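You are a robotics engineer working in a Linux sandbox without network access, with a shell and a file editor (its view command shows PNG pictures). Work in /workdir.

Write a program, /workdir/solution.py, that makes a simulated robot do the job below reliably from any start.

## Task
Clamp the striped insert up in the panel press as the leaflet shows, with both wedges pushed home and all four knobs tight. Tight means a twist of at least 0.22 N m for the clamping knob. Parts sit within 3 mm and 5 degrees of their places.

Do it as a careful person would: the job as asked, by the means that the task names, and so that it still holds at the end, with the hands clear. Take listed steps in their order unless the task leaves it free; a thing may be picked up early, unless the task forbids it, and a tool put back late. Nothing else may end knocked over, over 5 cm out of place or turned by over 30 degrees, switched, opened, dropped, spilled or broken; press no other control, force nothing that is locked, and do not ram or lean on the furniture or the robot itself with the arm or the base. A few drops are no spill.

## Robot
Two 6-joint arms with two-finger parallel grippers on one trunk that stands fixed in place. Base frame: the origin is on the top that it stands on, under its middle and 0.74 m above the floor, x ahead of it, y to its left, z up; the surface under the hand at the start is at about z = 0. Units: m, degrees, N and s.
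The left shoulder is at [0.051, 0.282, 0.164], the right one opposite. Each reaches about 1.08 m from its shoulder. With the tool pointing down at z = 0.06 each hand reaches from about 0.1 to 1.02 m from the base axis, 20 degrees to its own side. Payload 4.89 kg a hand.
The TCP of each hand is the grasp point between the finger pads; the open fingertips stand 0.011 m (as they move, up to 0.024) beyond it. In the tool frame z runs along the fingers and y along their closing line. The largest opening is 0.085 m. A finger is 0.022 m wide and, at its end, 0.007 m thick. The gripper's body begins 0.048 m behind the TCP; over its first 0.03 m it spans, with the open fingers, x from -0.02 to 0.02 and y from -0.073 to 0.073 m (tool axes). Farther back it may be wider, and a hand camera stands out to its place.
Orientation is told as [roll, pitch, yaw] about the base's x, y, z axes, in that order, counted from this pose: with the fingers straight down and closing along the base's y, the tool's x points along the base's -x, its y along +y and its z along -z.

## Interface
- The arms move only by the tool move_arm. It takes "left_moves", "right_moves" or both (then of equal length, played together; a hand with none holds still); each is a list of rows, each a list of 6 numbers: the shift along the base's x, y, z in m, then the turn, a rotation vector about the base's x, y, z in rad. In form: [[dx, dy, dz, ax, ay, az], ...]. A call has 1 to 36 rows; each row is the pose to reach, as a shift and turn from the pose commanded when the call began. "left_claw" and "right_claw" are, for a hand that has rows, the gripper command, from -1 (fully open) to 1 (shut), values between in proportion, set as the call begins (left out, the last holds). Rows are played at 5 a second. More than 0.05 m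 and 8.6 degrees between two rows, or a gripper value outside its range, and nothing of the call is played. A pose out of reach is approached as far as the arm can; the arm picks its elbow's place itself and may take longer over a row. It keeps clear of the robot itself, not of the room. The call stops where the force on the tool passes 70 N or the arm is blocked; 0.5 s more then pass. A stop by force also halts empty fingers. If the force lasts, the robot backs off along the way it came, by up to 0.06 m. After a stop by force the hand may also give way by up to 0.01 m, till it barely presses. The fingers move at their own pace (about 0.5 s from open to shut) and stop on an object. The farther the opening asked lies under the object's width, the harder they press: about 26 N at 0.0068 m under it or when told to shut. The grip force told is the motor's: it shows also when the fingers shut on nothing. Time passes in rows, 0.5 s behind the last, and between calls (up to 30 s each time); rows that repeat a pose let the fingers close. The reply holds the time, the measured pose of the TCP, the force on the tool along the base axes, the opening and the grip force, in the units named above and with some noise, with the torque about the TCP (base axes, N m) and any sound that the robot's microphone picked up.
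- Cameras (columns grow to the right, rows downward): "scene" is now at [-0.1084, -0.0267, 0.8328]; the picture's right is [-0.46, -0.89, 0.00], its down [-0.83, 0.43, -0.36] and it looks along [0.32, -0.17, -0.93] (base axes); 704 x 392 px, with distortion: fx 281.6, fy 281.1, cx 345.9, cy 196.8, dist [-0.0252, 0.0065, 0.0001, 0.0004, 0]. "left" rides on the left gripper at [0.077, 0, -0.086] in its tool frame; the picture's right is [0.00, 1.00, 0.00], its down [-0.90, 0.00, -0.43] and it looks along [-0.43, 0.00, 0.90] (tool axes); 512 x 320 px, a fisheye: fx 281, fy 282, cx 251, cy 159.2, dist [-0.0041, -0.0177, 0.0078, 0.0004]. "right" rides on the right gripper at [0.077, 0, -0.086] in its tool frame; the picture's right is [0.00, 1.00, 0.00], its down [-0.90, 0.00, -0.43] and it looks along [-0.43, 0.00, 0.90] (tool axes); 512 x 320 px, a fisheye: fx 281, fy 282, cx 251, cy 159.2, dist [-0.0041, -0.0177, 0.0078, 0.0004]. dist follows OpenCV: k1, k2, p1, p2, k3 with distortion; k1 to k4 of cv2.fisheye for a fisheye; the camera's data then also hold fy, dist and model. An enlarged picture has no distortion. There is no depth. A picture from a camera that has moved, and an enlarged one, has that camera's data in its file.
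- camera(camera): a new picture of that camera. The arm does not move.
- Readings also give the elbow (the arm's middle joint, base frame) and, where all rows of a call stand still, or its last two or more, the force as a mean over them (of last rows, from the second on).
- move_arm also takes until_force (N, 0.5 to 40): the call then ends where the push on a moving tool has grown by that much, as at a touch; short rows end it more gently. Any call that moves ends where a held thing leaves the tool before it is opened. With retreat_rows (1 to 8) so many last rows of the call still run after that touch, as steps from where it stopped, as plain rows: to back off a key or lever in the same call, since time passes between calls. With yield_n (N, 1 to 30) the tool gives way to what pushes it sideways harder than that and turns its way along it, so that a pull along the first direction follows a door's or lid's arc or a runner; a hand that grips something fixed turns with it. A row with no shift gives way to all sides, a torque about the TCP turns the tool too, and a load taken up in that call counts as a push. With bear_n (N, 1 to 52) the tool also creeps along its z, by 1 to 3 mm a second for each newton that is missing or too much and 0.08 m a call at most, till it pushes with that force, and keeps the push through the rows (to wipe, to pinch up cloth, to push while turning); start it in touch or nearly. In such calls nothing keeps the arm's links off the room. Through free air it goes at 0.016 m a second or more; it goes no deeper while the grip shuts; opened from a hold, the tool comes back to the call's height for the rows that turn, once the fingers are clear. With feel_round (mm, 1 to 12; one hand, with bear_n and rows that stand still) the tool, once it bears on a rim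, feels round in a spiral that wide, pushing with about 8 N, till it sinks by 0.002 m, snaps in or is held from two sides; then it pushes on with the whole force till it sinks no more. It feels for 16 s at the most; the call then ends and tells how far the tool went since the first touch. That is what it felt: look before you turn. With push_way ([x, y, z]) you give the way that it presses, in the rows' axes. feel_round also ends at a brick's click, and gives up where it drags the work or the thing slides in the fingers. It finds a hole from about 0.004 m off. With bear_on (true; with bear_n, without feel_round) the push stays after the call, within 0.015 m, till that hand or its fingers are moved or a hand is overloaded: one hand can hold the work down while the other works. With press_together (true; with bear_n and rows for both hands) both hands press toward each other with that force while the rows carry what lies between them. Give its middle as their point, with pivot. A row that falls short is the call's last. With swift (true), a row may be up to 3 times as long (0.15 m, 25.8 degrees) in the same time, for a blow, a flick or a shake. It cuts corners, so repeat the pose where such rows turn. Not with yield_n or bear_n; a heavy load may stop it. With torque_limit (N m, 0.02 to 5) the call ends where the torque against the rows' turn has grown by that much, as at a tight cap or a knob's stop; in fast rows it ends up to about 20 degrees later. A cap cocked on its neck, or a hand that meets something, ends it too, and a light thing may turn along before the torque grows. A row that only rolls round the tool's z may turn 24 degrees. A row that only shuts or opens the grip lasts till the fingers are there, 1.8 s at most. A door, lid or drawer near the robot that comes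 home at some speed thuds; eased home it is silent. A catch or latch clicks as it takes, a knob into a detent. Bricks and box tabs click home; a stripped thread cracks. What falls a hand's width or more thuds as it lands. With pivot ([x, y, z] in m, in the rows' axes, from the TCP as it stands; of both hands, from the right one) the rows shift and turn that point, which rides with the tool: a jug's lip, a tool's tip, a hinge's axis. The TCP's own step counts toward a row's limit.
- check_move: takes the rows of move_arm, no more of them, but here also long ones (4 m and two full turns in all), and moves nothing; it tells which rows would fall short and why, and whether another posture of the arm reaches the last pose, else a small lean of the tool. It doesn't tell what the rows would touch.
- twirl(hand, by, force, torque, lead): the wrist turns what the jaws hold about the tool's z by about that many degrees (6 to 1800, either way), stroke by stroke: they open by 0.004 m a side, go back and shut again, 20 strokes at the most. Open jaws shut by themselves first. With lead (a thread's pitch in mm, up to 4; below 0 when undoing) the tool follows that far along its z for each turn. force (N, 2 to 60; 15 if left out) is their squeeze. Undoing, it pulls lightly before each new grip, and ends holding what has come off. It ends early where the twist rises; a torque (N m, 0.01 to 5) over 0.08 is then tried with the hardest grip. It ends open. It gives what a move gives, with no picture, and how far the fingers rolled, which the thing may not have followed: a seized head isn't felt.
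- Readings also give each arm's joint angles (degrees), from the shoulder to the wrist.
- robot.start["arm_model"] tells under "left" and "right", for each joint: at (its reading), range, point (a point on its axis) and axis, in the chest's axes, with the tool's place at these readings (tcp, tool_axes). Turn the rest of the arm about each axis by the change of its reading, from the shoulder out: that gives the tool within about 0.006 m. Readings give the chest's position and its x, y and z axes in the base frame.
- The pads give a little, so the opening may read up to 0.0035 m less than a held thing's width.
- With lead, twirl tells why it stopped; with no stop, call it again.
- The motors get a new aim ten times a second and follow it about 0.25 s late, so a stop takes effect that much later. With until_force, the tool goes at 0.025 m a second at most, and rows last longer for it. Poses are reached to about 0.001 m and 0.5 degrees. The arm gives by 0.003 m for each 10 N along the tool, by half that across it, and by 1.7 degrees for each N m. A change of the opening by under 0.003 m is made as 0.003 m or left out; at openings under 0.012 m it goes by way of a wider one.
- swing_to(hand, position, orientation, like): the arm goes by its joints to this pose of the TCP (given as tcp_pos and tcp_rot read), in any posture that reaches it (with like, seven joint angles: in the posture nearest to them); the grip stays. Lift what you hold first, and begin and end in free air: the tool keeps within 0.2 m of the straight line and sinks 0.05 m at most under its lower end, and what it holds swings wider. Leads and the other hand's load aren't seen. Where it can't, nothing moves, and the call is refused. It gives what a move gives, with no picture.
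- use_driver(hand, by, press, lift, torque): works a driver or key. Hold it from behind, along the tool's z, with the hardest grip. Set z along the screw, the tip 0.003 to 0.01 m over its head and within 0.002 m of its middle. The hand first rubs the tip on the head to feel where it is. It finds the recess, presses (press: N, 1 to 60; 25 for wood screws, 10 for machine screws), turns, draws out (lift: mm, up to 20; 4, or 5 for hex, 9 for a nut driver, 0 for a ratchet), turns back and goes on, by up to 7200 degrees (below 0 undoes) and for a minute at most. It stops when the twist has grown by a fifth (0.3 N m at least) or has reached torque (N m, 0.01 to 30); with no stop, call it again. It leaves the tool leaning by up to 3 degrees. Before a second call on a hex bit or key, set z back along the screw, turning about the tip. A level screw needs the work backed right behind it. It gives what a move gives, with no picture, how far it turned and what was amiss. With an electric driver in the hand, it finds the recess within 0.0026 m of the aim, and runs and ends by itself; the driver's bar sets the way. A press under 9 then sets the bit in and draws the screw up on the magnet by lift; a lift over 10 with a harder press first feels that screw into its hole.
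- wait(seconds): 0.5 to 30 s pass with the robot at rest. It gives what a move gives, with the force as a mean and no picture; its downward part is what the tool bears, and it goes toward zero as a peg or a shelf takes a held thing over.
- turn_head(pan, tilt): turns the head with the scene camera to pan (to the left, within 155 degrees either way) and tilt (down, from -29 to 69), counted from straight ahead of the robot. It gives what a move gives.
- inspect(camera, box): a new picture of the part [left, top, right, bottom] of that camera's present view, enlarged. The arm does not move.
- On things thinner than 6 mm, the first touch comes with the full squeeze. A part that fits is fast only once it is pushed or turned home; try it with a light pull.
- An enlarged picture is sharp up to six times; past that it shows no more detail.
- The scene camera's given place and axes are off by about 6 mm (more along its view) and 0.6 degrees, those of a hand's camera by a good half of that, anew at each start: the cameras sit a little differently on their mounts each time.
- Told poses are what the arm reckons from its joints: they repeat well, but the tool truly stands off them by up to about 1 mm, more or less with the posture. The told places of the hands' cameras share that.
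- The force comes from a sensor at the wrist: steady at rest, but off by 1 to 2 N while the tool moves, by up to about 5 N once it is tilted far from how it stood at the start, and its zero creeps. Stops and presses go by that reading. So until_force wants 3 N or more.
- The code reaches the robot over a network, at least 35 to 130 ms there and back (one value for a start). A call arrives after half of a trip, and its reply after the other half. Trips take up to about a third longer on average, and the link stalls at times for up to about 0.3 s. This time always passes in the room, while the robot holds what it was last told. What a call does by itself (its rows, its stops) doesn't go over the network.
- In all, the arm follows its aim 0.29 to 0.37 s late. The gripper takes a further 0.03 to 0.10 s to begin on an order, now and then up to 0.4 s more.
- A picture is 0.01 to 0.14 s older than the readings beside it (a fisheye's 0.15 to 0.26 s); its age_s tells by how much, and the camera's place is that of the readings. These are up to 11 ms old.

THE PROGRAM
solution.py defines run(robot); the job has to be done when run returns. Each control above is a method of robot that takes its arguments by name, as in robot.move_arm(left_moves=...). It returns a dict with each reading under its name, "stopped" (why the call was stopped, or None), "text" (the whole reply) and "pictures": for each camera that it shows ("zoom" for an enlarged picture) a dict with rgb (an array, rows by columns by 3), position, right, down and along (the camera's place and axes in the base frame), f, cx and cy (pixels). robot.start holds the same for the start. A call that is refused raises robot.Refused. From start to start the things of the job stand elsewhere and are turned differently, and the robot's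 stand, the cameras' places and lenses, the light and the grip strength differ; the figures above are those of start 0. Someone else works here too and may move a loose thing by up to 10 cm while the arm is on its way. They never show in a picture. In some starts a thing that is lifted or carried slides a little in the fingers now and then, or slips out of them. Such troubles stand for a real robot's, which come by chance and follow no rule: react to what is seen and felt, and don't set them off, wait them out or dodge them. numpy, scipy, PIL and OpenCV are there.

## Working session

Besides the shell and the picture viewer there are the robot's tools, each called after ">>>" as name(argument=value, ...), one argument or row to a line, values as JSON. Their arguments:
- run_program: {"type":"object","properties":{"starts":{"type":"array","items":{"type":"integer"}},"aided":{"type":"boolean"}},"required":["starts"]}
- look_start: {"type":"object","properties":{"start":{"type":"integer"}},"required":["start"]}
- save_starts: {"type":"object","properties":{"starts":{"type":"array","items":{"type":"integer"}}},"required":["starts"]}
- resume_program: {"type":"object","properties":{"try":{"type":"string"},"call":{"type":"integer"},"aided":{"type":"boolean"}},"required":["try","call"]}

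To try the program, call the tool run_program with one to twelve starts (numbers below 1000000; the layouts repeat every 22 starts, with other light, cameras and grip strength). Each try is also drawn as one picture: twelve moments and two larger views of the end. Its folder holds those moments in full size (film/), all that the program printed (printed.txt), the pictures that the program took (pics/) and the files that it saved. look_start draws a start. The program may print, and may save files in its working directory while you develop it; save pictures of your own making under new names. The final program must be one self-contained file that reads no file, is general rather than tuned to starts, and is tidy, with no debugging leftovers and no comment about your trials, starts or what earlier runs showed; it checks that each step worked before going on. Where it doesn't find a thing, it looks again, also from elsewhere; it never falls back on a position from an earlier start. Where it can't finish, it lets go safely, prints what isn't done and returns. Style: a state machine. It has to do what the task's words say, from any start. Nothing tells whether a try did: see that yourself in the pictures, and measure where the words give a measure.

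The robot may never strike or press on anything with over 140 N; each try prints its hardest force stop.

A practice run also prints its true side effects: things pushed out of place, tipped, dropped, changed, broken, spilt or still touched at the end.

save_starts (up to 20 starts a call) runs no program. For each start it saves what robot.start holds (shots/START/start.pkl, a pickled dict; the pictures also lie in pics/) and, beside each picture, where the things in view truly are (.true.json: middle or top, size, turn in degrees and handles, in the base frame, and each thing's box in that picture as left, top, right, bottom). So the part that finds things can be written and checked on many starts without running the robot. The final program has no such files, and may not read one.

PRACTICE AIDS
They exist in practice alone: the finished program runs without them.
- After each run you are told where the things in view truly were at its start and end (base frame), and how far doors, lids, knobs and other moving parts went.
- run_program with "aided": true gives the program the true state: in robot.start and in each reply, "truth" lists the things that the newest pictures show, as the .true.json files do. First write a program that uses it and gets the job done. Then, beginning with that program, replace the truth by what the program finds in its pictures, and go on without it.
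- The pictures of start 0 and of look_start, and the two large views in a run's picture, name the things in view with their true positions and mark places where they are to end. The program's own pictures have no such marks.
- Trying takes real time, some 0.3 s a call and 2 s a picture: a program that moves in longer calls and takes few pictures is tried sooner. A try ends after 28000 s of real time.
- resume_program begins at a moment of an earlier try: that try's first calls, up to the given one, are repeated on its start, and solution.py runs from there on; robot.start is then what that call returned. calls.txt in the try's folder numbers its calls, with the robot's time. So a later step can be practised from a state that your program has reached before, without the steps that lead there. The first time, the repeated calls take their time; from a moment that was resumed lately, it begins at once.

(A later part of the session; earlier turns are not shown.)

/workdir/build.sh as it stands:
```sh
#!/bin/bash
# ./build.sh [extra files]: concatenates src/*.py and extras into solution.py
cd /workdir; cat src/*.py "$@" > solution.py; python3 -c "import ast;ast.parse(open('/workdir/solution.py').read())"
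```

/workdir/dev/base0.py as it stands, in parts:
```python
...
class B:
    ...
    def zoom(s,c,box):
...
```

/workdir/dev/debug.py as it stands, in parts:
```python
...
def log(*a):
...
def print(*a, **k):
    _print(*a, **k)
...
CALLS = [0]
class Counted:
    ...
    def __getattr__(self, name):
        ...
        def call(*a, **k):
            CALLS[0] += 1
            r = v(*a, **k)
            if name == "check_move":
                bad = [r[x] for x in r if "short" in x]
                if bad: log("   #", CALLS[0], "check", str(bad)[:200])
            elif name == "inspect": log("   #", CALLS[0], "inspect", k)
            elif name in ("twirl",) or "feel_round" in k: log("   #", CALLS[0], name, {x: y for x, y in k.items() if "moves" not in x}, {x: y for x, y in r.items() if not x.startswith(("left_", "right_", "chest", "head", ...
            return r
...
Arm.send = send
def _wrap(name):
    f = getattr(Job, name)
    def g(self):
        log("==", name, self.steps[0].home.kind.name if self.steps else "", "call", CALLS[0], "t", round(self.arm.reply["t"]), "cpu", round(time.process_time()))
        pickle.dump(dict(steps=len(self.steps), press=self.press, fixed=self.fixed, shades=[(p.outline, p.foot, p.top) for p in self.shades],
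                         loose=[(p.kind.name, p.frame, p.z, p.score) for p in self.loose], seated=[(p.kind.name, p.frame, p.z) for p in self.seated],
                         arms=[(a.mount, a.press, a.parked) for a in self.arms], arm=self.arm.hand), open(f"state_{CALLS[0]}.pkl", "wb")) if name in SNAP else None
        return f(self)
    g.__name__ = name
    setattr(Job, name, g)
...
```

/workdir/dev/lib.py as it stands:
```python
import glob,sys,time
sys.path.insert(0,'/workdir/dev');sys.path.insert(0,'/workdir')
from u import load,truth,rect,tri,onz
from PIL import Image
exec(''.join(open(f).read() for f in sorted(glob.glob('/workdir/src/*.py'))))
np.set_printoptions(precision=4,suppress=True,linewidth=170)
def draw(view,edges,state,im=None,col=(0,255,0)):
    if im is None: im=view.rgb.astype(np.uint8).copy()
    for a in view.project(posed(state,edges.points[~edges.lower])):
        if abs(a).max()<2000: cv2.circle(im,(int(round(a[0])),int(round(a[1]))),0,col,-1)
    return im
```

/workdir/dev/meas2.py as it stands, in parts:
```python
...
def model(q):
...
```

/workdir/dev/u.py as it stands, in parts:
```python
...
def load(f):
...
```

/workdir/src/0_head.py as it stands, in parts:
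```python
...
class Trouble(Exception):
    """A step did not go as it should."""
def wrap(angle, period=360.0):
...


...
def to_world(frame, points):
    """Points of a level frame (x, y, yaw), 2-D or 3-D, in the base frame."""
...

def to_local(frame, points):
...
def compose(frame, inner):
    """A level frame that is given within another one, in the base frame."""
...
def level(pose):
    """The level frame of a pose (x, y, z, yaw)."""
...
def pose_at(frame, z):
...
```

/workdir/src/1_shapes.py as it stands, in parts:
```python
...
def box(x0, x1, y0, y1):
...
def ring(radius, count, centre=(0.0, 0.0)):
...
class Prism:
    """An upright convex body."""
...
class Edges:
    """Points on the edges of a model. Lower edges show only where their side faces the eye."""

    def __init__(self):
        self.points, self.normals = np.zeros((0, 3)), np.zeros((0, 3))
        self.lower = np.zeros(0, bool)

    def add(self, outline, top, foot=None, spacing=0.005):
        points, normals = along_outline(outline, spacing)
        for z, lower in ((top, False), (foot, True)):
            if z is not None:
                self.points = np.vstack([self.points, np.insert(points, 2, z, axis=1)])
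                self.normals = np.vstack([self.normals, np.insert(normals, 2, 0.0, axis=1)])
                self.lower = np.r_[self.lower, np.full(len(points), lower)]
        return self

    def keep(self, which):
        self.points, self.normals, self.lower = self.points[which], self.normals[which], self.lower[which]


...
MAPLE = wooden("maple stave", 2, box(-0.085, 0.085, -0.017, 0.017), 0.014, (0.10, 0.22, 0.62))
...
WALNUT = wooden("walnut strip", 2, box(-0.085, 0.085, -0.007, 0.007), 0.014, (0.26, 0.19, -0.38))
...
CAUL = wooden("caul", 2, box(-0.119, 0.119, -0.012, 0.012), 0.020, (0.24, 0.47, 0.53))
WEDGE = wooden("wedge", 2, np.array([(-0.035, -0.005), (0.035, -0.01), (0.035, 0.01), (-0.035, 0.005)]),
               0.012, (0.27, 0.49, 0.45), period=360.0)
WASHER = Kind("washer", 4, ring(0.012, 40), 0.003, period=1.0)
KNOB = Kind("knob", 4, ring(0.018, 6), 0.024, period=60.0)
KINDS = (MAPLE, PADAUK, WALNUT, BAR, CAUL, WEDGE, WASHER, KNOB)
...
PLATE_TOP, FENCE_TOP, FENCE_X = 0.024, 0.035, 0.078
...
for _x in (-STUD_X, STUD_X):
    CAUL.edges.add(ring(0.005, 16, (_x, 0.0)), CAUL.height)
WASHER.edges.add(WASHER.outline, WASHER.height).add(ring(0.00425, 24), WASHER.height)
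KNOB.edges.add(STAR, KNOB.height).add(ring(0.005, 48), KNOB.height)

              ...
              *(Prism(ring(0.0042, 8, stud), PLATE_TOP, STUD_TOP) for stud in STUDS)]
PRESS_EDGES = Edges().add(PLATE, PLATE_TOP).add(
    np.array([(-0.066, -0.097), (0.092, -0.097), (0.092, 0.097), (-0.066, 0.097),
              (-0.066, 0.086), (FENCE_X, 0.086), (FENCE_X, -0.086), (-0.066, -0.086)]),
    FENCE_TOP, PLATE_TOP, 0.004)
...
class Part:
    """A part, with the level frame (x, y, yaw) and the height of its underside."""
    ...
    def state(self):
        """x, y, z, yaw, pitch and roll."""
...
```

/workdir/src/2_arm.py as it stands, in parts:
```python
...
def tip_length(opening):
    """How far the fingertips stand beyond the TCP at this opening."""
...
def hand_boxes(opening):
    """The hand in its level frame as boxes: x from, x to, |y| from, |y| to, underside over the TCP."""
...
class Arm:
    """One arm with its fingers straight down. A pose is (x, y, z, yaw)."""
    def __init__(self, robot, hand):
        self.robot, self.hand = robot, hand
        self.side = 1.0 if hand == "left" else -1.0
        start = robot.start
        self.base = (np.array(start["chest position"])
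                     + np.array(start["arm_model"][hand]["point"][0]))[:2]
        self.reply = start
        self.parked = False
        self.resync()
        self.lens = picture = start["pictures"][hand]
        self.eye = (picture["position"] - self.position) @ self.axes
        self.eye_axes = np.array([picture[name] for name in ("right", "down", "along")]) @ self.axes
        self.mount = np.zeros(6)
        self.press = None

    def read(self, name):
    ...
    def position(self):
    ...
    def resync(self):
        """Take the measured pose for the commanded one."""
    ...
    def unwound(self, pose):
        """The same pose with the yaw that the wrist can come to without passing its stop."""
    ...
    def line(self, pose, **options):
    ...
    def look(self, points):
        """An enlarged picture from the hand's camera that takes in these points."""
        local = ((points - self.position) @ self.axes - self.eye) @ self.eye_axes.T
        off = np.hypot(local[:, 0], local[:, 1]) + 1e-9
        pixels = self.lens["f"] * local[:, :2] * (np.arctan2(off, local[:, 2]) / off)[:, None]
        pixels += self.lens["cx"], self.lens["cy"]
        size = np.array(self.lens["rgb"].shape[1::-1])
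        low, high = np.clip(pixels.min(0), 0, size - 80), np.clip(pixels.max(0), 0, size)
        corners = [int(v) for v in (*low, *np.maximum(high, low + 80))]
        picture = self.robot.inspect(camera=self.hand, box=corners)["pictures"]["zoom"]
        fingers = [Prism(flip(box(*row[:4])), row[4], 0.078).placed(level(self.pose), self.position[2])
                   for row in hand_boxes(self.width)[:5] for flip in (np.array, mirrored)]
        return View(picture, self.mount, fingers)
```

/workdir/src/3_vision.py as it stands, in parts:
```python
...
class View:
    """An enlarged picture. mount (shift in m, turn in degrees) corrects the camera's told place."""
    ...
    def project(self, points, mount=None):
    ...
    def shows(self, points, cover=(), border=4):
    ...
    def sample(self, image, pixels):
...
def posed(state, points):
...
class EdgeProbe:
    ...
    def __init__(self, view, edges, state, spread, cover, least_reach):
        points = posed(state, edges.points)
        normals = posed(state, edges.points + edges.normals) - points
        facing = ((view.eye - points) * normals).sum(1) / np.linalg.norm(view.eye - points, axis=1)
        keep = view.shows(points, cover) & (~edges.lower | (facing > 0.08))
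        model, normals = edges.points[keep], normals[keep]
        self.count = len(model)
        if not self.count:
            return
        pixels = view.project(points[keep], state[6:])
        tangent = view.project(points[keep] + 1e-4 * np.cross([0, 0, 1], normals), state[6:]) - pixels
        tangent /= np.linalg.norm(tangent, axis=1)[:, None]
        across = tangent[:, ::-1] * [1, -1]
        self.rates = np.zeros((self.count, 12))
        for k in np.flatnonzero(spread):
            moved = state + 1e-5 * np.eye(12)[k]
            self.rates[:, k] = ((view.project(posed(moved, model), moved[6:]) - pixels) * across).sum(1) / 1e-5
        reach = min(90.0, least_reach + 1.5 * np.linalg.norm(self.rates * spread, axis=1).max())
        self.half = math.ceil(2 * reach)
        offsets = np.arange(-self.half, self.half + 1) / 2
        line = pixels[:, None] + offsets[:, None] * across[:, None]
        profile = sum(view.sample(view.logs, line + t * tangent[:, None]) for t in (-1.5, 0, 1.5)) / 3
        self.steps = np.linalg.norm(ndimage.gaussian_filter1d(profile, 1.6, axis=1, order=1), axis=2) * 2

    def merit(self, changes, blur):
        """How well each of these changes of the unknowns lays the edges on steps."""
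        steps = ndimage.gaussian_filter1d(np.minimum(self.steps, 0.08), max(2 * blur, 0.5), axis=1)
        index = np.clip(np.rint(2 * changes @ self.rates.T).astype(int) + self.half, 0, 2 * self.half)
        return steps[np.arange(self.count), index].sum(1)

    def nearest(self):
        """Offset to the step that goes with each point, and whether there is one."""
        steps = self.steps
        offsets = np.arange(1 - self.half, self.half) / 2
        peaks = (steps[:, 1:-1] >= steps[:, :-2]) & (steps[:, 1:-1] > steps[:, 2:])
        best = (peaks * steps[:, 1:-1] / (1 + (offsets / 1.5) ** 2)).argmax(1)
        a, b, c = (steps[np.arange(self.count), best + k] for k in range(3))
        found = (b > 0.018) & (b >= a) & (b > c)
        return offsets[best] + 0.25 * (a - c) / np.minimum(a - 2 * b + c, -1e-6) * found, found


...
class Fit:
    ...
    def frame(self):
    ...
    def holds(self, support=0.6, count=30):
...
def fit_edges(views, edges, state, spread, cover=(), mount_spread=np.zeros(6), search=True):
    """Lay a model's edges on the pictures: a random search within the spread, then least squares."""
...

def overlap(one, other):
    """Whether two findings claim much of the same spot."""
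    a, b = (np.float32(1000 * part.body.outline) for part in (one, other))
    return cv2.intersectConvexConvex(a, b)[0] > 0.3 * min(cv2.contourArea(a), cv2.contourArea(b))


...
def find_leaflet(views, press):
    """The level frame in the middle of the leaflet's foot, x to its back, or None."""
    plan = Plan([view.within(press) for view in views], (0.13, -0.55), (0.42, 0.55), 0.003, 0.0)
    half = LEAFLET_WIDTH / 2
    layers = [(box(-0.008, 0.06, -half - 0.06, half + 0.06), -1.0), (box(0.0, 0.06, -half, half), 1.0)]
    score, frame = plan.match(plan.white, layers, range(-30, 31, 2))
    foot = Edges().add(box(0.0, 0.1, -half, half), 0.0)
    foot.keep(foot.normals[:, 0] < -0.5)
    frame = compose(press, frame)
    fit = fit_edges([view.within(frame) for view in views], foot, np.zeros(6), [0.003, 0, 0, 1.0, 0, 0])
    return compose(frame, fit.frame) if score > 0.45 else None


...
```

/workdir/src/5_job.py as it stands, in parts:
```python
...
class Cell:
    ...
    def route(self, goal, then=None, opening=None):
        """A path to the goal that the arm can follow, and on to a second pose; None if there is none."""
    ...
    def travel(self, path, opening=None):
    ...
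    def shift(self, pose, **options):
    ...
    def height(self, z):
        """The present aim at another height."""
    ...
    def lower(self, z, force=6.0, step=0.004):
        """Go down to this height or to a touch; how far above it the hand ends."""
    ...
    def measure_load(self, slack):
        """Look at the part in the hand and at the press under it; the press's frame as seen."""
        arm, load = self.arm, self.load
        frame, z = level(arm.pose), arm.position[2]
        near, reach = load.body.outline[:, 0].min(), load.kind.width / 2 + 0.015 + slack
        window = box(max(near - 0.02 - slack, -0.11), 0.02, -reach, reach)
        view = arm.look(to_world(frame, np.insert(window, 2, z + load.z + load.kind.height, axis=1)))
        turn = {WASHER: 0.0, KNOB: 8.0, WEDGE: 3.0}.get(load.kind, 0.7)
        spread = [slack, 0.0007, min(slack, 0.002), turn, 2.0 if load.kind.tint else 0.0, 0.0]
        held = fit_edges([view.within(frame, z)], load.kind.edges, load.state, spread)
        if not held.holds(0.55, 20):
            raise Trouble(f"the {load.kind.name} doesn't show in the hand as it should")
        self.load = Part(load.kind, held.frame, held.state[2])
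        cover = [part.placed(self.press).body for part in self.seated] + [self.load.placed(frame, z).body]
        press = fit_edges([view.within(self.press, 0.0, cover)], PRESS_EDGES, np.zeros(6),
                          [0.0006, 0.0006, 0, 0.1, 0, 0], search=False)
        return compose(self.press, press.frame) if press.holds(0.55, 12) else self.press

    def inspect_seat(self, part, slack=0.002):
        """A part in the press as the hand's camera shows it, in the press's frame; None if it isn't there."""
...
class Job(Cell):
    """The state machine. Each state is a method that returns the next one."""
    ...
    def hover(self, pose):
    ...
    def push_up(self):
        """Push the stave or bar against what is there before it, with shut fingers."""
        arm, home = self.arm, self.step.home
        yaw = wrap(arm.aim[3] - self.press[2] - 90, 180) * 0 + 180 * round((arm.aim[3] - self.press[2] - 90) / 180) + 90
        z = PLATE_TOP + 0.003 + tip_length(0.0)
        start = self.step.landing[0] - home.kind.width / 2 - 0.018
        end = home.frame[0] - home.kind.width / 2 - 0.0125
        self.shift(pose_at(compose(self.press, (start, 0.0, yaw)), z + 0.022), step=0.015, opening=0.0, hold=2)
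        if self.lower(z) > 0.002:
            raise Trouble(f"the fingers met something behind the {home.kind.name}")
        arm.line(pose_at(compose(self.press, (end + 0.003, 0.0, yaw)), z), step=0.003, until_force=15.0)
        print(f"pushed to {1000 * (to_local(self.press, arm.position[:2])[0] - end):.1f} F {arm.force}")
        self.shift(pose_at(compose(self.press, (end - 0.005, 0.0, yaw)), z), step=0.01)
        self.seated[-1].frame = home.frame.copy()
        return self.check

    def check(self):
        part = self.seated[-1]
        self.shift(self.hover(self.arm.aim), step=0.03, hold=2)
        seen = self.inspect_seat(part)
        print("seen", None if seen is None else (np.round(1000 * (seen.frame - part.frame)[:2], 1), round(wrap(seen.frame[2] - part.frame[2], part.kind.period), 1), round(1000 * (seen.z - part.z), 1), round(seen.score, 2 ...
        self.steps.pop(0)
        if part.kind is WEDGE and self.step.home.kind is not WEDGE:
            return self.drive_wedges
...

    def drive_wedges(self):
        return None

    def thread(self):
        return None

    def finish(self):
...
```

```bash
cd /workdir && python3 - <<'EOF'
p='src/1_shapes.py'; s=open(p).read()
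s=s.replace('''    """Points on the edges of a model. Lower edges show only where their side faces the eye."""

    def __init__(self):
''','''    """Points on the edges of a model. Lower edges show only where their side faces the eye.

    The normals point out of the material; a plain model has one colour throughout.
    """

    def __init__(self, plain=True):
        self.plain = plain
''')
s=s.replace("CAUL.edges.add(ring(0.005, 16, (_x, 0.0)), CAUL.height)","CAUL.edges.add(ring(0.005, 16, (_x, 0.0))[::-1], CAUL.height)")
s=s.replace(".add(ring(0.00425, 24), WASHER.height)",".add(ring(0.00425, 24)[::-1], WASHER.height)")
s=s.replace(".add(ring(0.005, 48), KNOB.height)",".add(ring(0.005, 48)[::-1], KNOB.height)")
s=s.replace("PRESS_EDGES = Edges().add(","PRESS_EDGES = Edges(plain=False).add(")
open(p,'w').write(s)

p='src/3_vision.py'; s=open(p).read()
s=s.replace("(~edges.lower | (facing > 0.08))","(~edges.lower | (facing > 0.035))")
s=s.replace('''        across = tangent[:, ::-1] * [1, -1]
''','''        across = tangent[:, ::-1] * [-1, 1]
''')
s=s.replace('''axis=1, order=1), axis=2) * 2
''','''axis=1, order=1), axis=2) * 2
        if edges.plain:
            within = view.project(points[keep] - 0.003 * normals, state[6:])
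            colour = np.median(view.sample(view.logs, within[None])[0], axis=0)
            off = view.sample(view.logs, line - 2.5 * across[:, None]) - colour
            light = off.mean(2)
            self.steps /= 1 + ((off - light[..., None]) ** 2).sum(2) / 0.09 ** 2 + (light / 0.8) ** 2
''')
s=s.replace("foot = Edges().add(","foot = Edges(plain=False).add(")
open(p,'w').write(s)

p='src/2_arm.py'; s=open(p).read()
s=s.replace('''        return View(picture, self.mount, fingers)
''','''        axes = np.array([picture[name] for name in ("right", "down", "along")])
        eye = self.position + self.eye @ self.eye_axes.T @ axes
        return View({**picture, "position": eye}, self.mount, fingers)
''')
open(p,'w').write(s)

p='dev/debug.py'; s=open(p).read()
s=s.replace("def _wrap(name):",'''_look = Arm.look
def look(self, points):
    v = _look(self, points)
    w = copy.copy(v); w.logs = None; w.rgb = v.rgb.astype(np.uint8); w.cover = [(p.outline, p.foot, p.top) for p in v.cover]
    j = JOB[0]
    pickle.dump(dict(view=vars(w), pose=self.pose, width=self.width, press=j.press, load=None if j.load is None else (j.load.kind.name, j.load.frame, j.load.z),
                     seated=[(p.kind.name, p.frame, p.z) for p in j.seated], loose=[(p.kind.name, p.frame, p.z) for p in j.loose]), open(f"look_{CALLS[0]}.pkl", "wb"))
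    return v
Arm.look = look
JOB = [None]
_init = Job.__init__
def init(self, robot):
    JOB[0] = self; _init(self, robot)
Job.__init__ = init
def _wrap(name):''')
s=s.replace('str(bad)[:200]','str(bad)[:90]')
open(p,'w').write(s)
EOF
cat >> dev/lib.py <<'EOF'
import pickle
KN={k.name:k for k in KINDS}
def getlook(f):
    L=pickle.load(open(f,'rb')); v=View.__new__(View); v.__dict__.update(L['view'])
    v.rgb=v.rgb.astype(np.float32); v.logs=np.log(cv2.GaussianBlur(v.rgb,(0,0),0.7)+20); v.cover=[Prism(*c) for c in v.cover]
    L['view']=v
    if L['load']: L['load']=Part(KN[L['load'][0]],*L['load'][1:])
    for k in ('seated','loose'): L[k]=[Part(KN[p[0]],*p[1:]) for p in L[k]]
    return L
def draw2(view,edges,state,im=None,col=(0,255,0)):
    if im is None: im=view.rgb.astype(np.uint8).copy()
    P=posed(state,edges.points); n=posed(state,edges.points+edges.normals)-P
    k=view.shows(P)&(~edges.lower|(((view.eye-P)*n).sum(1)>.003))
    for a in view.project(P[k]): cv2.circle(im,(int(round(a[0])),int(round(a[1]))),1,col,-1)
    return im
EOF
cat > /tmp/a.py <<'EOF'
import sys,pickle,re; sys.path.insert(0,'/workdir/dev')
from lib import *
ims=[]
for s in (0,17,6,2):
    d=f'/workdir/runs/010_start{s}/'
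    S=pickle.load(open(d+'state_45.pkl','rb'))
    fs=sorted(glob.glob(d+'pics/*zoom.png')); L=open(d+'log.txt').read().split('\n'); k=0
    for i,l in enumerate(L):
        if 'inspect' in l:
            p=load(fs[k]); k+=1
            if 'measure_load' not in L[i+1]: continue
            m=[x for x in L[:i] if ' err ' in x][-1]; a,e=[np.array(x.split(),float) for x in re.findall(r'\[([^\]]*)\]',m)[:2]]
            tcp=a[:3]+e/1e3; w=float(m.split(' w ')[1].split()[0]); K=MAPLE if w>.02 else WALNUT
            v=View(p,S['arms'][int(m.split()[2]=='r')][0]).within((*tcp[:2],a[3]),tcp[2])
            v.cover=[Prism(flip(box(*row[:4])), row[4], 0.078) for row in hand_boxes(w)[:5] for flip in (np.array, mirrored)]
            o=[]
            for dx in (-.005,0,.005):
                r=fit_edges([v],K.edges,[.011+dx,0,-.0274,0,0,0],[.008,.0007,.002,.7,2,0]); o+=[round(r.state[0]*1e3,2),round(r.support,2)]
            print(s,o,r.state[1:]*[1e3,1e3,1,1,1],r.count); ims.append(draw2(v,K.edges,r.state)[:300,100:400])
Image.fromarray(np.vstack([np.hstack(ims[:5]),np.hstack(ims[5:])])).save('/tmp/m1.png')
EOF
python3 /tmp/a.py
```

```text
0 [np.float64(12.51), 1.0, np.float64(12.51), 1.0, np.float64(12.52), 1.0] [ -0.9092 -27.0699  -0.1925   0.2516   0.    ] 64
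0 [np.float64(12.87), 1.0, np.float64(12.87), 1.0, np.float64(12.87), 1.0] [ -0.6839 -27.3254  -0.394    0.1547   0.    ] 64
17 [np.float64(10.91), 1.0, np.float64(10.91), 1.0, np.float64(10.91), 1.0] [  0.1098 -27.6838  -0.0414   0.0534   0.    ] 65
17 [np.float64(10.78), 1.0, np.float64(10.78), 1.0, np.float64(10.78), 1.0] [  0.2358 -27.9065  -0.0049  -0.1162   0.    ] 66
6 [np.float64(12.26), 0.98, np.float64(11.55), 0.82, np.float64(12.26), 0.98] [ -0.5223 -28.5973   0.2778   0.0093   0.    ] 64
6 [np.float64(12.29), 0.97, np.float64(12.29), 0.97, np.float64(12.29), 0.97] [ -0.7993 -28.4971   0.374   -0.1159   0.    ] 65
2 [np.float64(11.55), 1.0, np.float64(11.56), 1.0, np.float64(11.56), 1.0] [ -0.0402 -27.9504   0.0237  -0.0295   0.    ] 53
2 [np.float64(11.35), 1.0, np.float64(11.36), 1.0, np.float64(11.36), 1.0] [  0.1349 -28.2283   0.1986  -0.21     0.    ] 53
2 [np.float64(3.87), 0.88, np.float64(3.85), 0.88, np.float64(11.75), 1.0] [  0.0301 -28.6441  -0.0874  -0.2591   0.    ] 47
2 [np.float64(0.4), 0.85, np.float64(11.42), 1.0, np.float64(11.43), 1.0] [ -0.0399 -28.2968  -0.0914  -0.0419   0.    ] 47
```

View /tmp/m1.png

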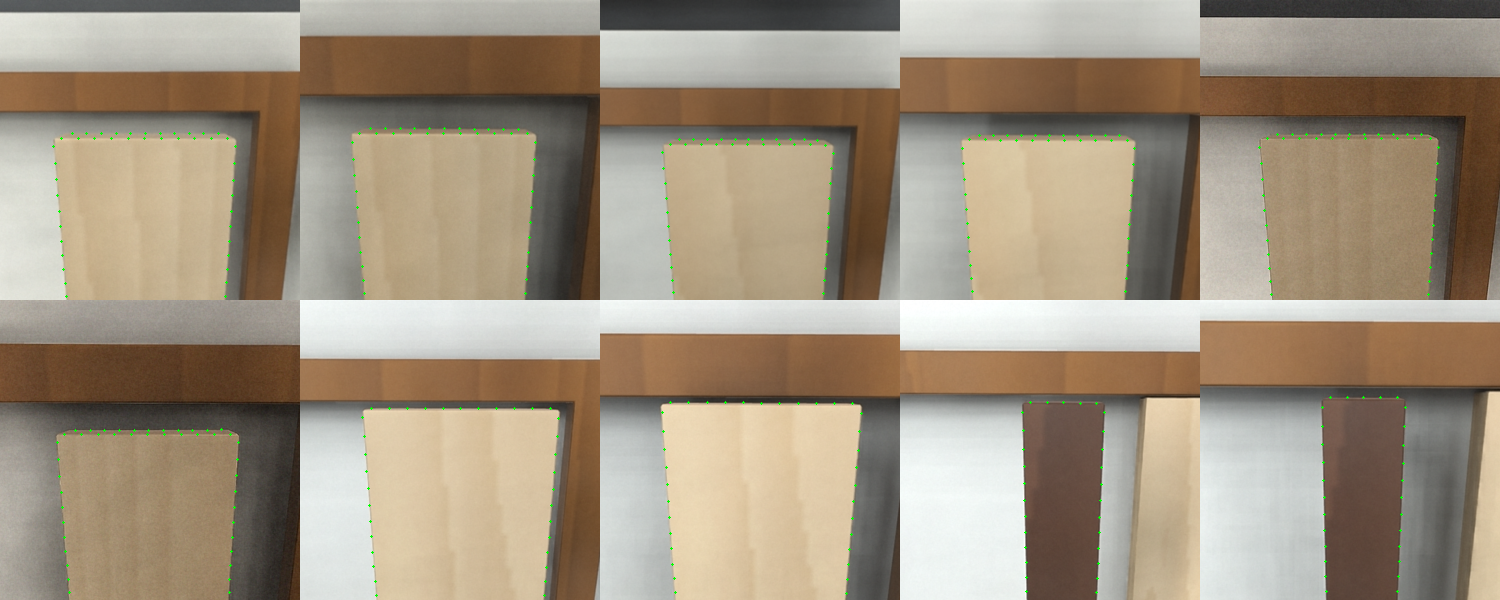

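```bash
cd /workdir && python3 - <<'EOF'
p='src/3_vision.py'; s=open(p).read()
s=s.replace('''            self.steps /= 1 + ((off - light[..., None]) ** 2).sum(2) / 0.09 ** 2 + (light / 0.8) ** 2
''','''            self.fitting = 1 / (1 + ((off - light[..., None]) ** 2).sum(2) / 0.09 ** 2 + (light / 0.8) ** 2)
''')
s=s.replace('''        if edges.plain:
''','''        self.fitting = 1.0
        if edges.plain:
''')
s=s.replace("np.minimum(self.steps, 0.08), max","np.minimum(self.steps, 0.08) * self.fitting, max")
s=s.replace("        steps = self.steps\n","        steps = self.steps * np.sqrt(self.fitting)\n")
s=s.replace('''def overlap(one, other):''','''def fit_held(view, load, slack):
    """The fit of a part in the hand, from a view told in the hand's level frame."""
    kind, state = load.kind, load.state
    if kind.tint is None:
        return fit_edges([view], kind.edges, state, [slack, 0.0007, 0.5 * slack, 8.0 * (kind is KNOB), 0, 0])
    along = np.arange(-0.016, -0.125, -0.0002)
    lanes = np.array([-0.009, -0.008, 0.008, 0.009]) if kind is CAUL else np.linspace(-0.002, 0.002, 4)
    lines = np.array([[(x, state[1] + y, load.z + kind.height) for x in along] for y in lanes])
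    colours = view.sample(view.logs, view.project(lines)).mean(0)
    ends = np.flatnonzero(np.linalg.norm(colours[8:] - colours[:-8], axis=1) > 0.16)
    if len(ends) and not (kind is WEDGE and abs(wrap(state[3])) > 90):
        state[0] = along[ends[0] + 7] + kind.length / 2
    turn = 3.0 if kind is WEDGE else 0.7
    return fit_edges([view], kind.edges, state, [0.0008, 0.0007, min(slack, 0.002), turn, 2.0, 0])


def overlap(one, other):''')
open(p,'w').write(s)

p='src/5_job.py'; s=open(p).read()
old=s[s.index("        turn = {WASHER: 0.0, KNOB: 8.0"):s.index("        if not held.holds(0.55, 20)")]
s=s.replace(old,"        held = fit_held(view.within(frame, z), load, slack)\n")
s=s.replace('''        yaw = wrap(arm.aim[3] - self.press[2] - 90, 180) * 0 + 180 * round((arm.aim[3] - self.press[2] - 90) / 180) + 90
''','''        yaw = math.copysign(90.0, wrap(arm.aim[3] - self.press[2]))
''')
s=s.replace('''    def drive_wedges(self):
        return None

    def thread(self):
        return None
''','''    def drive_wedge(self, wedge, force):
        """Push on a wedge's thick end with shut fingers; how far out that end then stands."""
        arm, side = self.arm, math.copysign(1.0, wedge.frame[1])
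        thick = to_world(wedge.frame, [WEDGE.length / 2, 0.0])
        z = PLATE_TOP + 0.004 + tip_length(0.0)
        poses = [pose_at(compose(self.press, (thick[0], thick[1] + side * 0.017, yaw)), z) for yaw in (90, -90)]
        for pose in sorted(poses, key=lambda p: abs(arm.unwound(p)[3] - arm.aim[3])):
            path = self.route(self.hover(pose), pose, 0.0)
            if path:
                break
        self.travel(path, 0.0)
        self.shift(self.height(z + 0.018), step=0.02)
        if self.lower(z) > 0.002:
            raise Trouble("the fingers met something beside the wedge")
        deepest = pose_at(compose(self.press, (-0.082, side * 0.098, pose[3] - self.press[2])), z)
        arm.line(deepest, step=0.002, until_force=force)
        out = side * to_local(self.press, arm.position[:2])[1] - 0.011
        print(f"wedge at {out * 1000:.1f} F {arm.force} {arm.reply['stopped']}")
        wedge.frame = np.array([-0.0795, side * (out - 0.035), side * 94.09])
        self.shift(pose_at(compose(self.press, (-0.082, side * (out + 0.017), pose[3] - self.press[2])), z), step=0.01)
        self.shift(self.hover(arm.aim), step=0.03, hold=2)
        seen = self.inspect_seat(wedge, 0.003)
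        print("seen", None if seen is None else (seen.frame, seen.z, seen.score))
        return out

    def drive_wedges(self):
        wedges = [part for part in self.seated if part.kind is WEDGE]
        for force in (8.0, 30.0):
            wedges.reverse()
            for wedge in wedges:
                self.drive_wedge(wedge, force)
        return self.approach

    def thread(self):
        arm, step = self.arm, self.step
        arm.reply = self.robot.twirl(hand=arm.hand, by=1800, force=15, torque=0.3, lead=1.25)
        print(arm.reply["text"][:300])
        arm.reply = self.robot.twirl(hand=arm.hand, by=1800, force=15, torque=0.3, lead=1.25)
        print(arm.reply["text"][:300])
        arm.resync()
        self.load = None
        self.shift(self.height(arm.aim[2] + 0.022), step=0.008)
        self.seated.append(Part(KNOB, step.landing.copy(), step.home.z))
        return self.check
''')
s=s.replace("if part.kind is WEDGE and self.step.home.kind is not WEDGE:","if part.kind is WEDGE and self.step.home.kind is CAUL:")
open(p,'w').write(s)
EOF
./build.sh dev/debug.py
```

```text
(no output)
```

>>> run_program(
  starts=[0,2,6,17],
)

```text
start 0: the program ran to its end; ended at 150 s after 86 calls; force stops 0; side effects: pp stave0 is still touched; picture: runs/011_start0/film.png
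truly, at the start (base frame, m): maple stave middle [0.202, -0.32, 0.007], turned 131.0 degrees; walnut strip middle [0.189, -0.193, 0.007], turned 175.0 degrees; padauk stave middle [0.317, -0.277, 0.007], turned -87.0 degrees; walnut strip middle [0.419, -0.334, 0.007], turned -99.0 degrees; maple stave middle [0.463, -0.103, 0.007], turned -87.0 degrees; pressure bar middle [0.511, -0.419, 0.006], turned 119.0 degrees; wedge middle [0.592, 0.216, 0.006], turned -72.0 degrees; caul middle [0.293, 0.101, 0.01], turned -92.0 degrees; wedge middle [0.473, 0.252, 0.006], turned -91.0 degrees; caul middle [0.333, 0.156, 0.01], turned -85.0 degrees; thick washer middle [0.21, 0.208, 0.013], turned -90.0 degrees; thick washer middle [0.259, 0.21, 0.013], turned -87.0 degrees; thick washer middle [0.33, 0.208, 0.013], turned -90.0 degrees; thick washer middle [0.373, 0.209, 0.013], turned -94.0 degrees; clamping knob middle [0.291, 0.299, 0.012], turned -126.0 degrees; clamping knob middle [0.071, 0.141, 0.012], turned 101.0 degrees
truly, at the end (base frame, m): maple stave middle [0.347, -0.07, 0.036], turned -90.0 degrees; walnut strip middle [0.189, -0.193, 0.007], turned 175.0 degrees; padauk stave middle [0.317, -0.277, 0.007], turned -87.0 degrees; walnut strip middle [0.419, -0.334, 0.007], turned -99.0 degrees; maple stave middle [0.463, -0.103, 0.007], turned -87.0 degrees; pressure bar middle [0.511, -0.419, 0.006], turned 119.0 degrees; wedge middle [0.592, 0.216, 0.006], turned -72.0 degrees; caul middle [0.293, 0.101, 0.01], turned -92.0 degrees; wedge middle [0.473, 0.252, 0.006], turned -91.0 degrees; caul middle [0.333, 0.156, 0.01], turned -85.0 degrees; thick washer middle [0.21, 0.208, 0.013], turned -90.0 degrees; thick washer middle [0.259, 0.21,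 0.013], turned -87.0 degrees; thick washer middle [0.33, 0.208, 0.013], turned -90.0 degrees; thick washer middle [0.373, 0.209, 0.013], turned -94.0 degrees; clamping knob middle [0.291, 0.299, 0.012], turned -126.0 degrees; clamping knob middle [0.071, 0.141, 0.012], turned 101.0 degrees
maple stave: 3.5 mm over its seat
seat: the maple stave doesn't go down

start 2: the program ran to its end; ended at 174 s after 101 calls; force stops 0; side effects: none; picture: runs/011_start2/film.png
truly, at the start (base frame, m): maple stave middle [0.205, -0.328, 0.007], turned -86.0 degrees; walnut strip middle [0.255, -0.352, 0.007], turned -90.0 degrees; padauk stave middle [0.303, -0.344, 0.007], turned -93.0 degrees; walnut strip middle [0.371, -0.38, 0.007], turned -83.0 degrees; maple stave middle [0.426, -0.356, 0.007], turned 92.0 degrees; pressure bar middle [0.474, -0.352, 0.006], turned -90.0 degrees; wedge middle [0.22, 0.211, 0.006], turned 22.0 degrees; caul middle [0.362, 0.013, 0.01], turned -88.0 degrees; wedge middle [0.56, 0.21, 0.006], turned -76.0 degrees; caul middle [0.325, 0.108, 0.01], turned -90.0 degrees; thick washer middle [0.21, 0.158, 0.013], turned -90.0 degrees; thick washer middle [0.282, 0.156, 0.013], turned -93.0 degrees; thick washer middle [0.33, 0.158, 0.013], turned -90.0 degrees; thick washer middle [0.401, 0.157, 0.013], turned -87.0 degrees; clamping knob middle [0.161, 0.312, 0.012], turned 116.0 degrees; clamping knob middle [0.351, 0.212, 0.012], turned 96.0 degrees
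truly, at the end (base frame, m): maple stave middle [0.205, -0.328, 0.007], turned -86.0 degrees; walnut strip middle [0.255, -0.352, 0.007], turned -90.0 degrees; padauk stave middle [0.331, -0.417, 0.007], turned -92.0 degrees; walnut strip middle [0.341, -0.119, 0.031], turned -90.0 degrees; maple stave middle [0.365, -0.12, 0.031], turned 90.0 degrees; pressure bar middle [0.474, -0.352, 0.006], turned -90.0 degrees; wedge middle [0.22, 0.211, 0.006], turned 22.0 degrees; caul middle [0.362, 0.013, 0.01], turned -88.0 degrees; wedge middle [0.56, 0.21, 0.006], turned -76.0 degrees; caul middle [0.325, 0.108, 0.01], turned -90.0 degrees; thick washer middle [0.21, 0.158, 0.013], turned -90.0 degrees; thick washer middle [0.282, 0.156, 0.013], turned -93.0 degrees; thick washer middle [0.33, 0.158, 0.013], turned -90.0 degrees; thick washer middle [0.401, 0.157, 0.013], turned -87.0 degrees; clamping knob middle [0.161, 0.312, 0.012], turned 116.0 degrees; clamping knob middle [0.351, 0.212, 0.012], turned 96.0 degrees
maple stave: -0.3 mm over its seat
pushed to -0.1 F [-11.1   0.2   2.2]
seen (array([-0.1,  0.2]), np.float64(-0.0), np.float64(-0.4), 0.99)
walnut strip: -1.3 mm over its seat
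pushed to 0.0 F [-9.6  0.   2.4]
seen (array([-0.1,  0.9]), np.float64(-0.1), np.float64(-0.1), 0.86)
pick: the fingers didn't shut on the padauk stave

start 6: the program ran to its end; ended at 136 s after 57 calls; force stops 0; side effects: none; picture: runs/011_start6/film.png
truly, at the start (base frame, m): maple stave middle [0.05, -0.236, 0.007], turned 176.0 degrees; walnut strip middle [0.242, -0.365, 0.007], turned -90.0 degrees; padauk stave middle [0.304, -0.391, 0.007], turned -96.0 degrees; walnut strip middle [0.366, -0.321, 0.007], turned -89.0 degrees; maple stave middle [0.41, -0.332, 0.007], turned 92.0 degrees; pressure bar middle [0.465, -0.376, 0.006], turned -84.0 degrees; wedge middle [0.429, 0.089, 0.006], turned 167.0 degrees; caul middle [0.34, 0.034, 0.01], turned -86.0 degrees; wedge middle [0.164, 0.266, 0.006], turned -148.0 degrees; caul middle [0.298, 0.34, 0.01], turned 177.0 degrees; thick washer middle [0.21, 0.158, 0.013], turned -90.0 degrees; thick washer middle [0.27, 0.158, 0.013], turned -90.0 degrees; thick washer middle [0.33, 0.158, 0.013], turned -90.0 degrees; thick washer middle [0.39, 0.158, 0.013], turned -90.0 degrees; clamping knob middle [0.097, 0.059, 0.012], turned 101.0 degrees; clamping knob middle [0.157, 0.016, 0.012], turned 76.0 degrees
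truly, at the end (base frame, m): maple stave middle [0.128, -0.293, 0.007], turned 176.0 degrees; walnut strip middle [0.242, -0.365, 0.007], turned -90.0 degrees; padauk stave middle [0.304, -0.391, 0.007], turned -96.0 degrees; walnut strip middle [0.366, -0.321, 0.007], turned -89.0 degrees; maple stave middle [0.41, -0.332, 0.007], turned 92.0 degrees; pressure bar middle [0.465, -0.376, 0.006], turned -84.0 degrees; wedge middle [0.429, 0.089, 0.006], turned 167.0 degrees; caul middle [0.34, 0.034, 0.01], turned -86.0 degrees; wedge middle [0.164, 0.266, 0.006], turned -148.0 degrees; caul middle [0.298, 0.34, 0.01], turned 177.0 degrees; thick washer middle [0.21, 0.158, 0.013], turned -90.0 degrees; thick washer middle [0.27, 0.158, 0.013], turned -90.0 degrees; thick washer middle [0.33, 0.158, 0.013], turned -90.0 degrees; thick washer middle [0.39, 0.158, 0.013], turned -90.0 degrees; clamping knob middle [0.097, 0.059, 0.012], turned 101.0 degrees; clamping knob middle [0.157, 0.016, 0.012], turned 76.0 degrees
pick: the fingers didn't shut on the maple stave

start 17: the program ran to its end; ended at 164 s after 93 calls; force stops 0; side effects: none; picture: runs/011_start17/film.png
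truly, at the start (base frame, m): maple stave middle [0.049, -0.237, 0.007], turned -159.0 degrees; walnut strip middle [0.203, -0.34, 0.007], turned -100.0 degrees; padauk stave middle [0.456, -0.141, 0.007], turned -90.0 degrees; walnut strip middle [0.32, -0.314, 0.007], turned -118.0 degrees; maple stave middle [0.413, -0.362, 0.007], turned -91.0 degrees; pressure bar middle [0.441, -0.507, 0.006], turned 170.0 degrees; wedge middle [0.592, 0.156, 0.006], turned -154.0 degrees; caul middle [0.275, 0.018, 0.01], turned 94.0 degrees; wedge middle [0.305, 0.32, 0.006], turned 110.0 degrees; caul middle [0.312, 0.095, 0.01], turned -82.0 degrees; thick washer middle [0.212, 0.161, 0.013], turned -94.0 degrees; thick washer middle [0.276, 0.156, 0.013], turned -88.0 degrees; thick washer middle [0.33, 0.158, 0.013], turned -90.0 degrees; thick washer middle [0.383, 0.157, 0.013], turned -84.0 degrees; clamping knob middle [0.015, 0.215, 0.012], turned 174.0 degrees; clamping knob middle [0.065, 0.071, 0.012], turned 168.0 degrees
truly, at the end (base frame, m): maple stave middle [0.049, -0.237, 0.007], turned -159.0 degrees; walnut strip middle [0.203, -0.34, 0.007], turned -100.0 degrees; padauk stave middle [0.456, -0.141, 0.007], turned -90.0 degrees; walnut strip middle [0.341, -0.121, 0.031], turned -90.0 degrees; maple stave middle [0.365, -0.12, 0.031], turned -90.0 degrees; pressure bar middle [0.441, -0.507, 0.006], turned 170.0 degrees; wedge middle [0.592, 0.156, 0.006], turned -154.0 degrees; caul middle [0.275, 0.018, 0.01], turned 94.0 degrees; wedge middle [0.305, 0.32, 0.006], turned 110.0 degrees; caul middle [0.312, 0.095, 0.01], turned -82.0 degrees; thick washer middle [0.212, 0.161, 0.013], turned -94.0 degrees; thick washer middle [0.276, 0.156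, 0.013], turned -88.0 degrees; thick washer middle [0.33, 0.158, 0.013], turned -90.0 degrees; thick washer middle [0.383, 0.157, 0.013], turned -84.0 degrees; clamping knob middle [0.015, 0.215, 0.012], turned 174.0 degrees; clamping knob middle [0.065, 0.071, 0.012], turned 168.0 degrees
maple stave: -1.0 mm over its seat
pushed to -0.1 F [-11.   -0.3   1.9]
seen (array([-0. ,  0.1]), np.float64(-0.0), np.float64(-0.3), 0.99)
walnut strip: -2.3 mm over its seat
pushed to 0.3 F [-9.5  0.1  1.5]
seen None
approach: no hand can get at a padauk stave
```

```bash
cd /workdir && tail -14 runs/011_start0/log.txt | cut -c1-180; grep calibrate runs/011_start0/log.txt; echo; tail -22 runs/011_start17/log.txt | cut -c1-180; python3 -c "
import pickle;S=pickle.load(open('runs/011_start17/'+__import__('os').popen('ls -t runs/011_start17 | grep state | sort -V | tail -1').read().strip(),'rb'));print(S['loose'],S['arms'])"
```

```text
== carry maple stave call 79 t 140 cpu 19
   # 81 l 22 [  0.3467  -0.0601   0.1218 -90.0649]   err [ 0.2 -0.  -0.1] F [-0.2 -0.3 -0.4] w 0.0339  
== seat maple stave call 81 t 145 cpu 19
   # 82 inspect {'camera': 'left', 'box': [140, 0, 364, 248]}
   fit fit_held d [-0.08 -0.31  0.33  0.11  0.47  0.  ] sup 0.98 63
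   fit measure_load d [-0.33  0.27  0.    0.06  0.    0.  ] sup 0.96 215
   # 83 l 6 [  0.3467  -0.0588   0.0705 -90.1149]   err [ 0.2 -0.5 -0.5] F [-0.8 -0.4  0. ] w 0.0339  
   # 84 inspect {'camera': 'left', 'box': [157, 0, 348, 250]}
   fit fit_held d [-0.1  -0.07 -0.2  -0.11  0.51  0.  ] sup 0.97 63
   fit measure_load d [-0.61  0.29  0.    0.02  0.    0.  ] sup 0.87 115
   # 85 l 3 [  0.3465  -0.0588   0.0687 -90.0376]   err [ 0.5 -0.6  0.1] F [-1.   0.1 -0.8] w 0.0339  
   # 86 l 7 [  0.3465  -0.0588   0.0497 -90.0376]  {'until_force': 6.0} err [ 0.4 -0.1  5.5] F [-0.1  0.   0.6] w 0.0339 stopped in row 7 (left hand): the force on the tool changed
maple stave: 3.5 mm over its seat
seat: the maple stave doesn't go down
   fit calibrate d [-0.75 -0.42  0.02 -0.44  0.    0.  ] sup 0.98 702
   fit calibrate d [-1.22  3.46  0.    0.01  0.    0.  ] sup 0.96 3442 [ 1.92 -1.44 -1.09  0.1  -0.25 -0.12]
   fit calibrate d [-0.89  2.65 -1.29  0.37  0.    0.  ] sup 0.94 726
   fit calibrate d [ 1.21 -1.81  0.   -0.27  0.    0.  ] sup 0.91 3438 [-1.85 -0.08 -1.03  0.24  0.06 -0.28]

   fit measure_load d [-0.03  0.04  0.   -0.02  0.    0.  ] sup 0.99 173
   # 82 r 6 [ 0.3234 -0.1308  0.0722 90.0367]   err [ 0.  -0.4 -1.2] F [-0.6  0.2 -0.3] w 0.014  
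   # 83 inspect {'camera': 'right', 'box': [183, 0, 319, 248]}
   fit fit_held d [-0.34  0.02 -0.82  0.03  0.95  0.  ] sup 1.0 52
   fit measure_load d [-0.07  0.15  0.    0.02  0.    0.  ] sup 0.86 49
   # 84 r 3 [ 0.3234 -0.1306  0.0711 90.0434]   err [-0.2 -0.3 -1.1] F [ 0.  -0.1  0.1] w 0.014  
   # 85 r 7 [ 0.3234 -0.1306  0.0521 90.0434]  {'until_force': 6.0} err [ 0.2 -0.1 -0.3] F [-0.2 -0.5  1.9] w 0.014  
walnut strip: -2.3 mm over its seat
   # 86 r 3 [ 0.3236 -0.1307  0.0518 90.    ] 0.0195  err [-0.3  0.1 -0.9] F [0.2 0.2 0.1] w 0.0194  
   # 87 r 3 [ 0.3236 -0.1307  0.0738 90.    ]   err [-0.1 -0.1 -1.1] F [ 1.  -0.4 -0.1] w 0.0194  
== push_up walnut strip call 87 t 155 cpu 19
   # 88 r 4 [ 0.2982 -0.12    0.0732 90.0368] 0.0  err [ 0.2 -0.2 -0.6] F [-0.7 -0.4  0.4] w 0.0  
   # 89 r 6 [ 0.2982 -0.12    0.0512 90.0368]  {'until_force': 6.0} err [-0.7 -0.1 -0.6] F [0.2 0.1 0.9] w 0.0  
   # 90 r 9 [ 0.3247 -0.1199  0.0512 90.0368]  {'until_force': 15.0} err [-2.7 -0.4 -1.2] F [-9.5  0.1  1.5] w 0.0  
pushed to 0.3 F [-9.5  0.1  1.5]
   # 91 r 1 [ 0.3167 -0.1199  0.0512 90.0368]   err [ 0.1 -0.4 -1.4] F [ 0.4  0.3 -0.2] w 0.0  
== check walnut strip call 91 t 162 cpu 19
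   # 92 r 5 [ 0.3167 -0.1199  0.1212 90.0368]   err [-0.3 -0.6 -0.8] F [ 0.1 -0.2 -0.5] w 0.0  
   # 93 inspect {'camera': 'right', 'box': [162, 0, 254, 266]}
seen None
== approach padauk stave call 93 t 164 cpu 19
approach: no hand can get at a padauk stave
[('maple stave', array([ 0.04941859, -0.23687908, 21.4066414 ]), np.float64(0.0), np.float32(0.9476117)), ('walnut strip', array([ 0.20342859, -0.34028554, 79.97665   ]), np.float64(0.0), np.float32(0.9048406)), ('pressure bar', array([  0.44111212,  -0.50603184, 169.59621357]), np.float64(0.0), np.float32(0.8814417)), ('caul', array([0.3121567 , 0.09431994, 8.37693507]), np.float64(0.0), np.float32(0.87866104)), ('caul', array([0.27437149, 0.01784741, 3.88561422]), np.float64(0.0), np.float32(0.795995)), ('wedge', array([5.92471500e-01, 1.55924688e-01, 2.06433463e+02]), np.float64(0.0), np.float32(0.8660749)), ('wedge', array([  0.30498012,   0.31887662, 110.23107839]), np.float64(0.0), np.float32(0.86394405)), ('washer', array([0.27594312, 0.15527718, 0.        ]), np.float64(0.011), np.float32(1.0)), ('washer', array([0.33022815, 0.15740506, 0.        ]), np.float64(0.011), np.float32(1.0)), ('washer', array([0.38362837, 0.15604831, 0.        ]), np.float64(0.011), np.float32(1.0)), ('washer', array([0.21185686, 0.16011093, 0.        ]), np.float64(0.011), np.float32(0.99970704)), ('knob', array([ 0.01541151,  0.21385571, -4.59499836]), np.float64(0.0), np.float32(1.0)), ('knob', array([ 0.06565349,  0.0708151 , 44.61548725]), np.float64(0.0), np.float32(1.0)), ('knob', array([0.14123066, 0.28899836, 2.14908191]), np.float64(0.0), np.float32(1.0)), ('knob', array([0.46742531, 0.1712469 , 0.42701357]), np.float64(0.0), np.float32(0.9947916))] [(array([ 0.00235342, -0.00443976,  0.0065247 ,  0.11225616,  0.23891742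,
        0.23494144]), array([ 0.30425661, -0.11930111,  0.16024392]), True), (array([ 0.00235199, -0.00166459, -0.00763517, -0.03390997,  0.20217735,
        0.25966573]), array([ 0.30421439, -0.11994762,  0.03678443]), False)]
```

```bash
cd /workdir && ls runs/011_start0/film | tr '\n' ' '; cat > /tmp/a.py <<'EOF'
import sys,pickle,re; sys.path.insert(0,'/workdir/dev')
from lib import *
L=getlook('/workdir/runs/011_start0/look_84.pkl'); v=L['view']; print(L['pose'],L['load'],L['press'])
w=v.within(level(L['pose']),L['pose'][2]); f=fit_held(w,L['load'],.0015); print(f,w.eye)
im=draw2(w,MAPLE.edges,f.state); im=draw2(v.within(L['press']),PRESS_EDGES,np.zeros(6),im,(255,0,0))
L=getlook('/workdir/runs/011_start17/look_93.pkl'); v=L['view']
im2=draw2(v.within(L['press']),WALNUT.edges,L['seated'][-1].state)
Image.fromarray(np.hstack([im,im2])).save('/tmp/m1.png')
EOF
python3 /tmp/a.py
```

```text
00_0s.png 01_16s.png 02_25s.png 03_37s.png 04_42s.png 05_66s.png 06_71s.png 07_83s.png 08_111s.png 09_128s.png 10_137s.png 11_150s.png [  0.3469  -0.0593   0.07   -90.3   ] Part(kind=Kind(name='maple stave', count=2, outline=array([[-0.085, -0.017],
       [ 0.085, -0.017],
       [ 0.085,  0.017],
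       [-0.085,  0.017]]), height=0.014, tint=(0.1, 0.22, 0.62), period=180.0, edges=<lib.Edges object at 0x7fa84e171940>), frame=array([ 0.0119, -0.0003,  0.1051]), z=np.float64(-0.027466671218987992), score=0.0) [ 0.3037 -0.071  -0.0649]
Fit(state=array([ 0.0119, -0.0004, -0.0277, -0.003 ,  0.512 ,  0.    ]), mount=array([ 0.0019, -0.0014, -0.0011,  0.1029, -0.2524, -0.1179]), support=0.9682539682539683, count=63) [-0.079   0.0014  0.0866]
```

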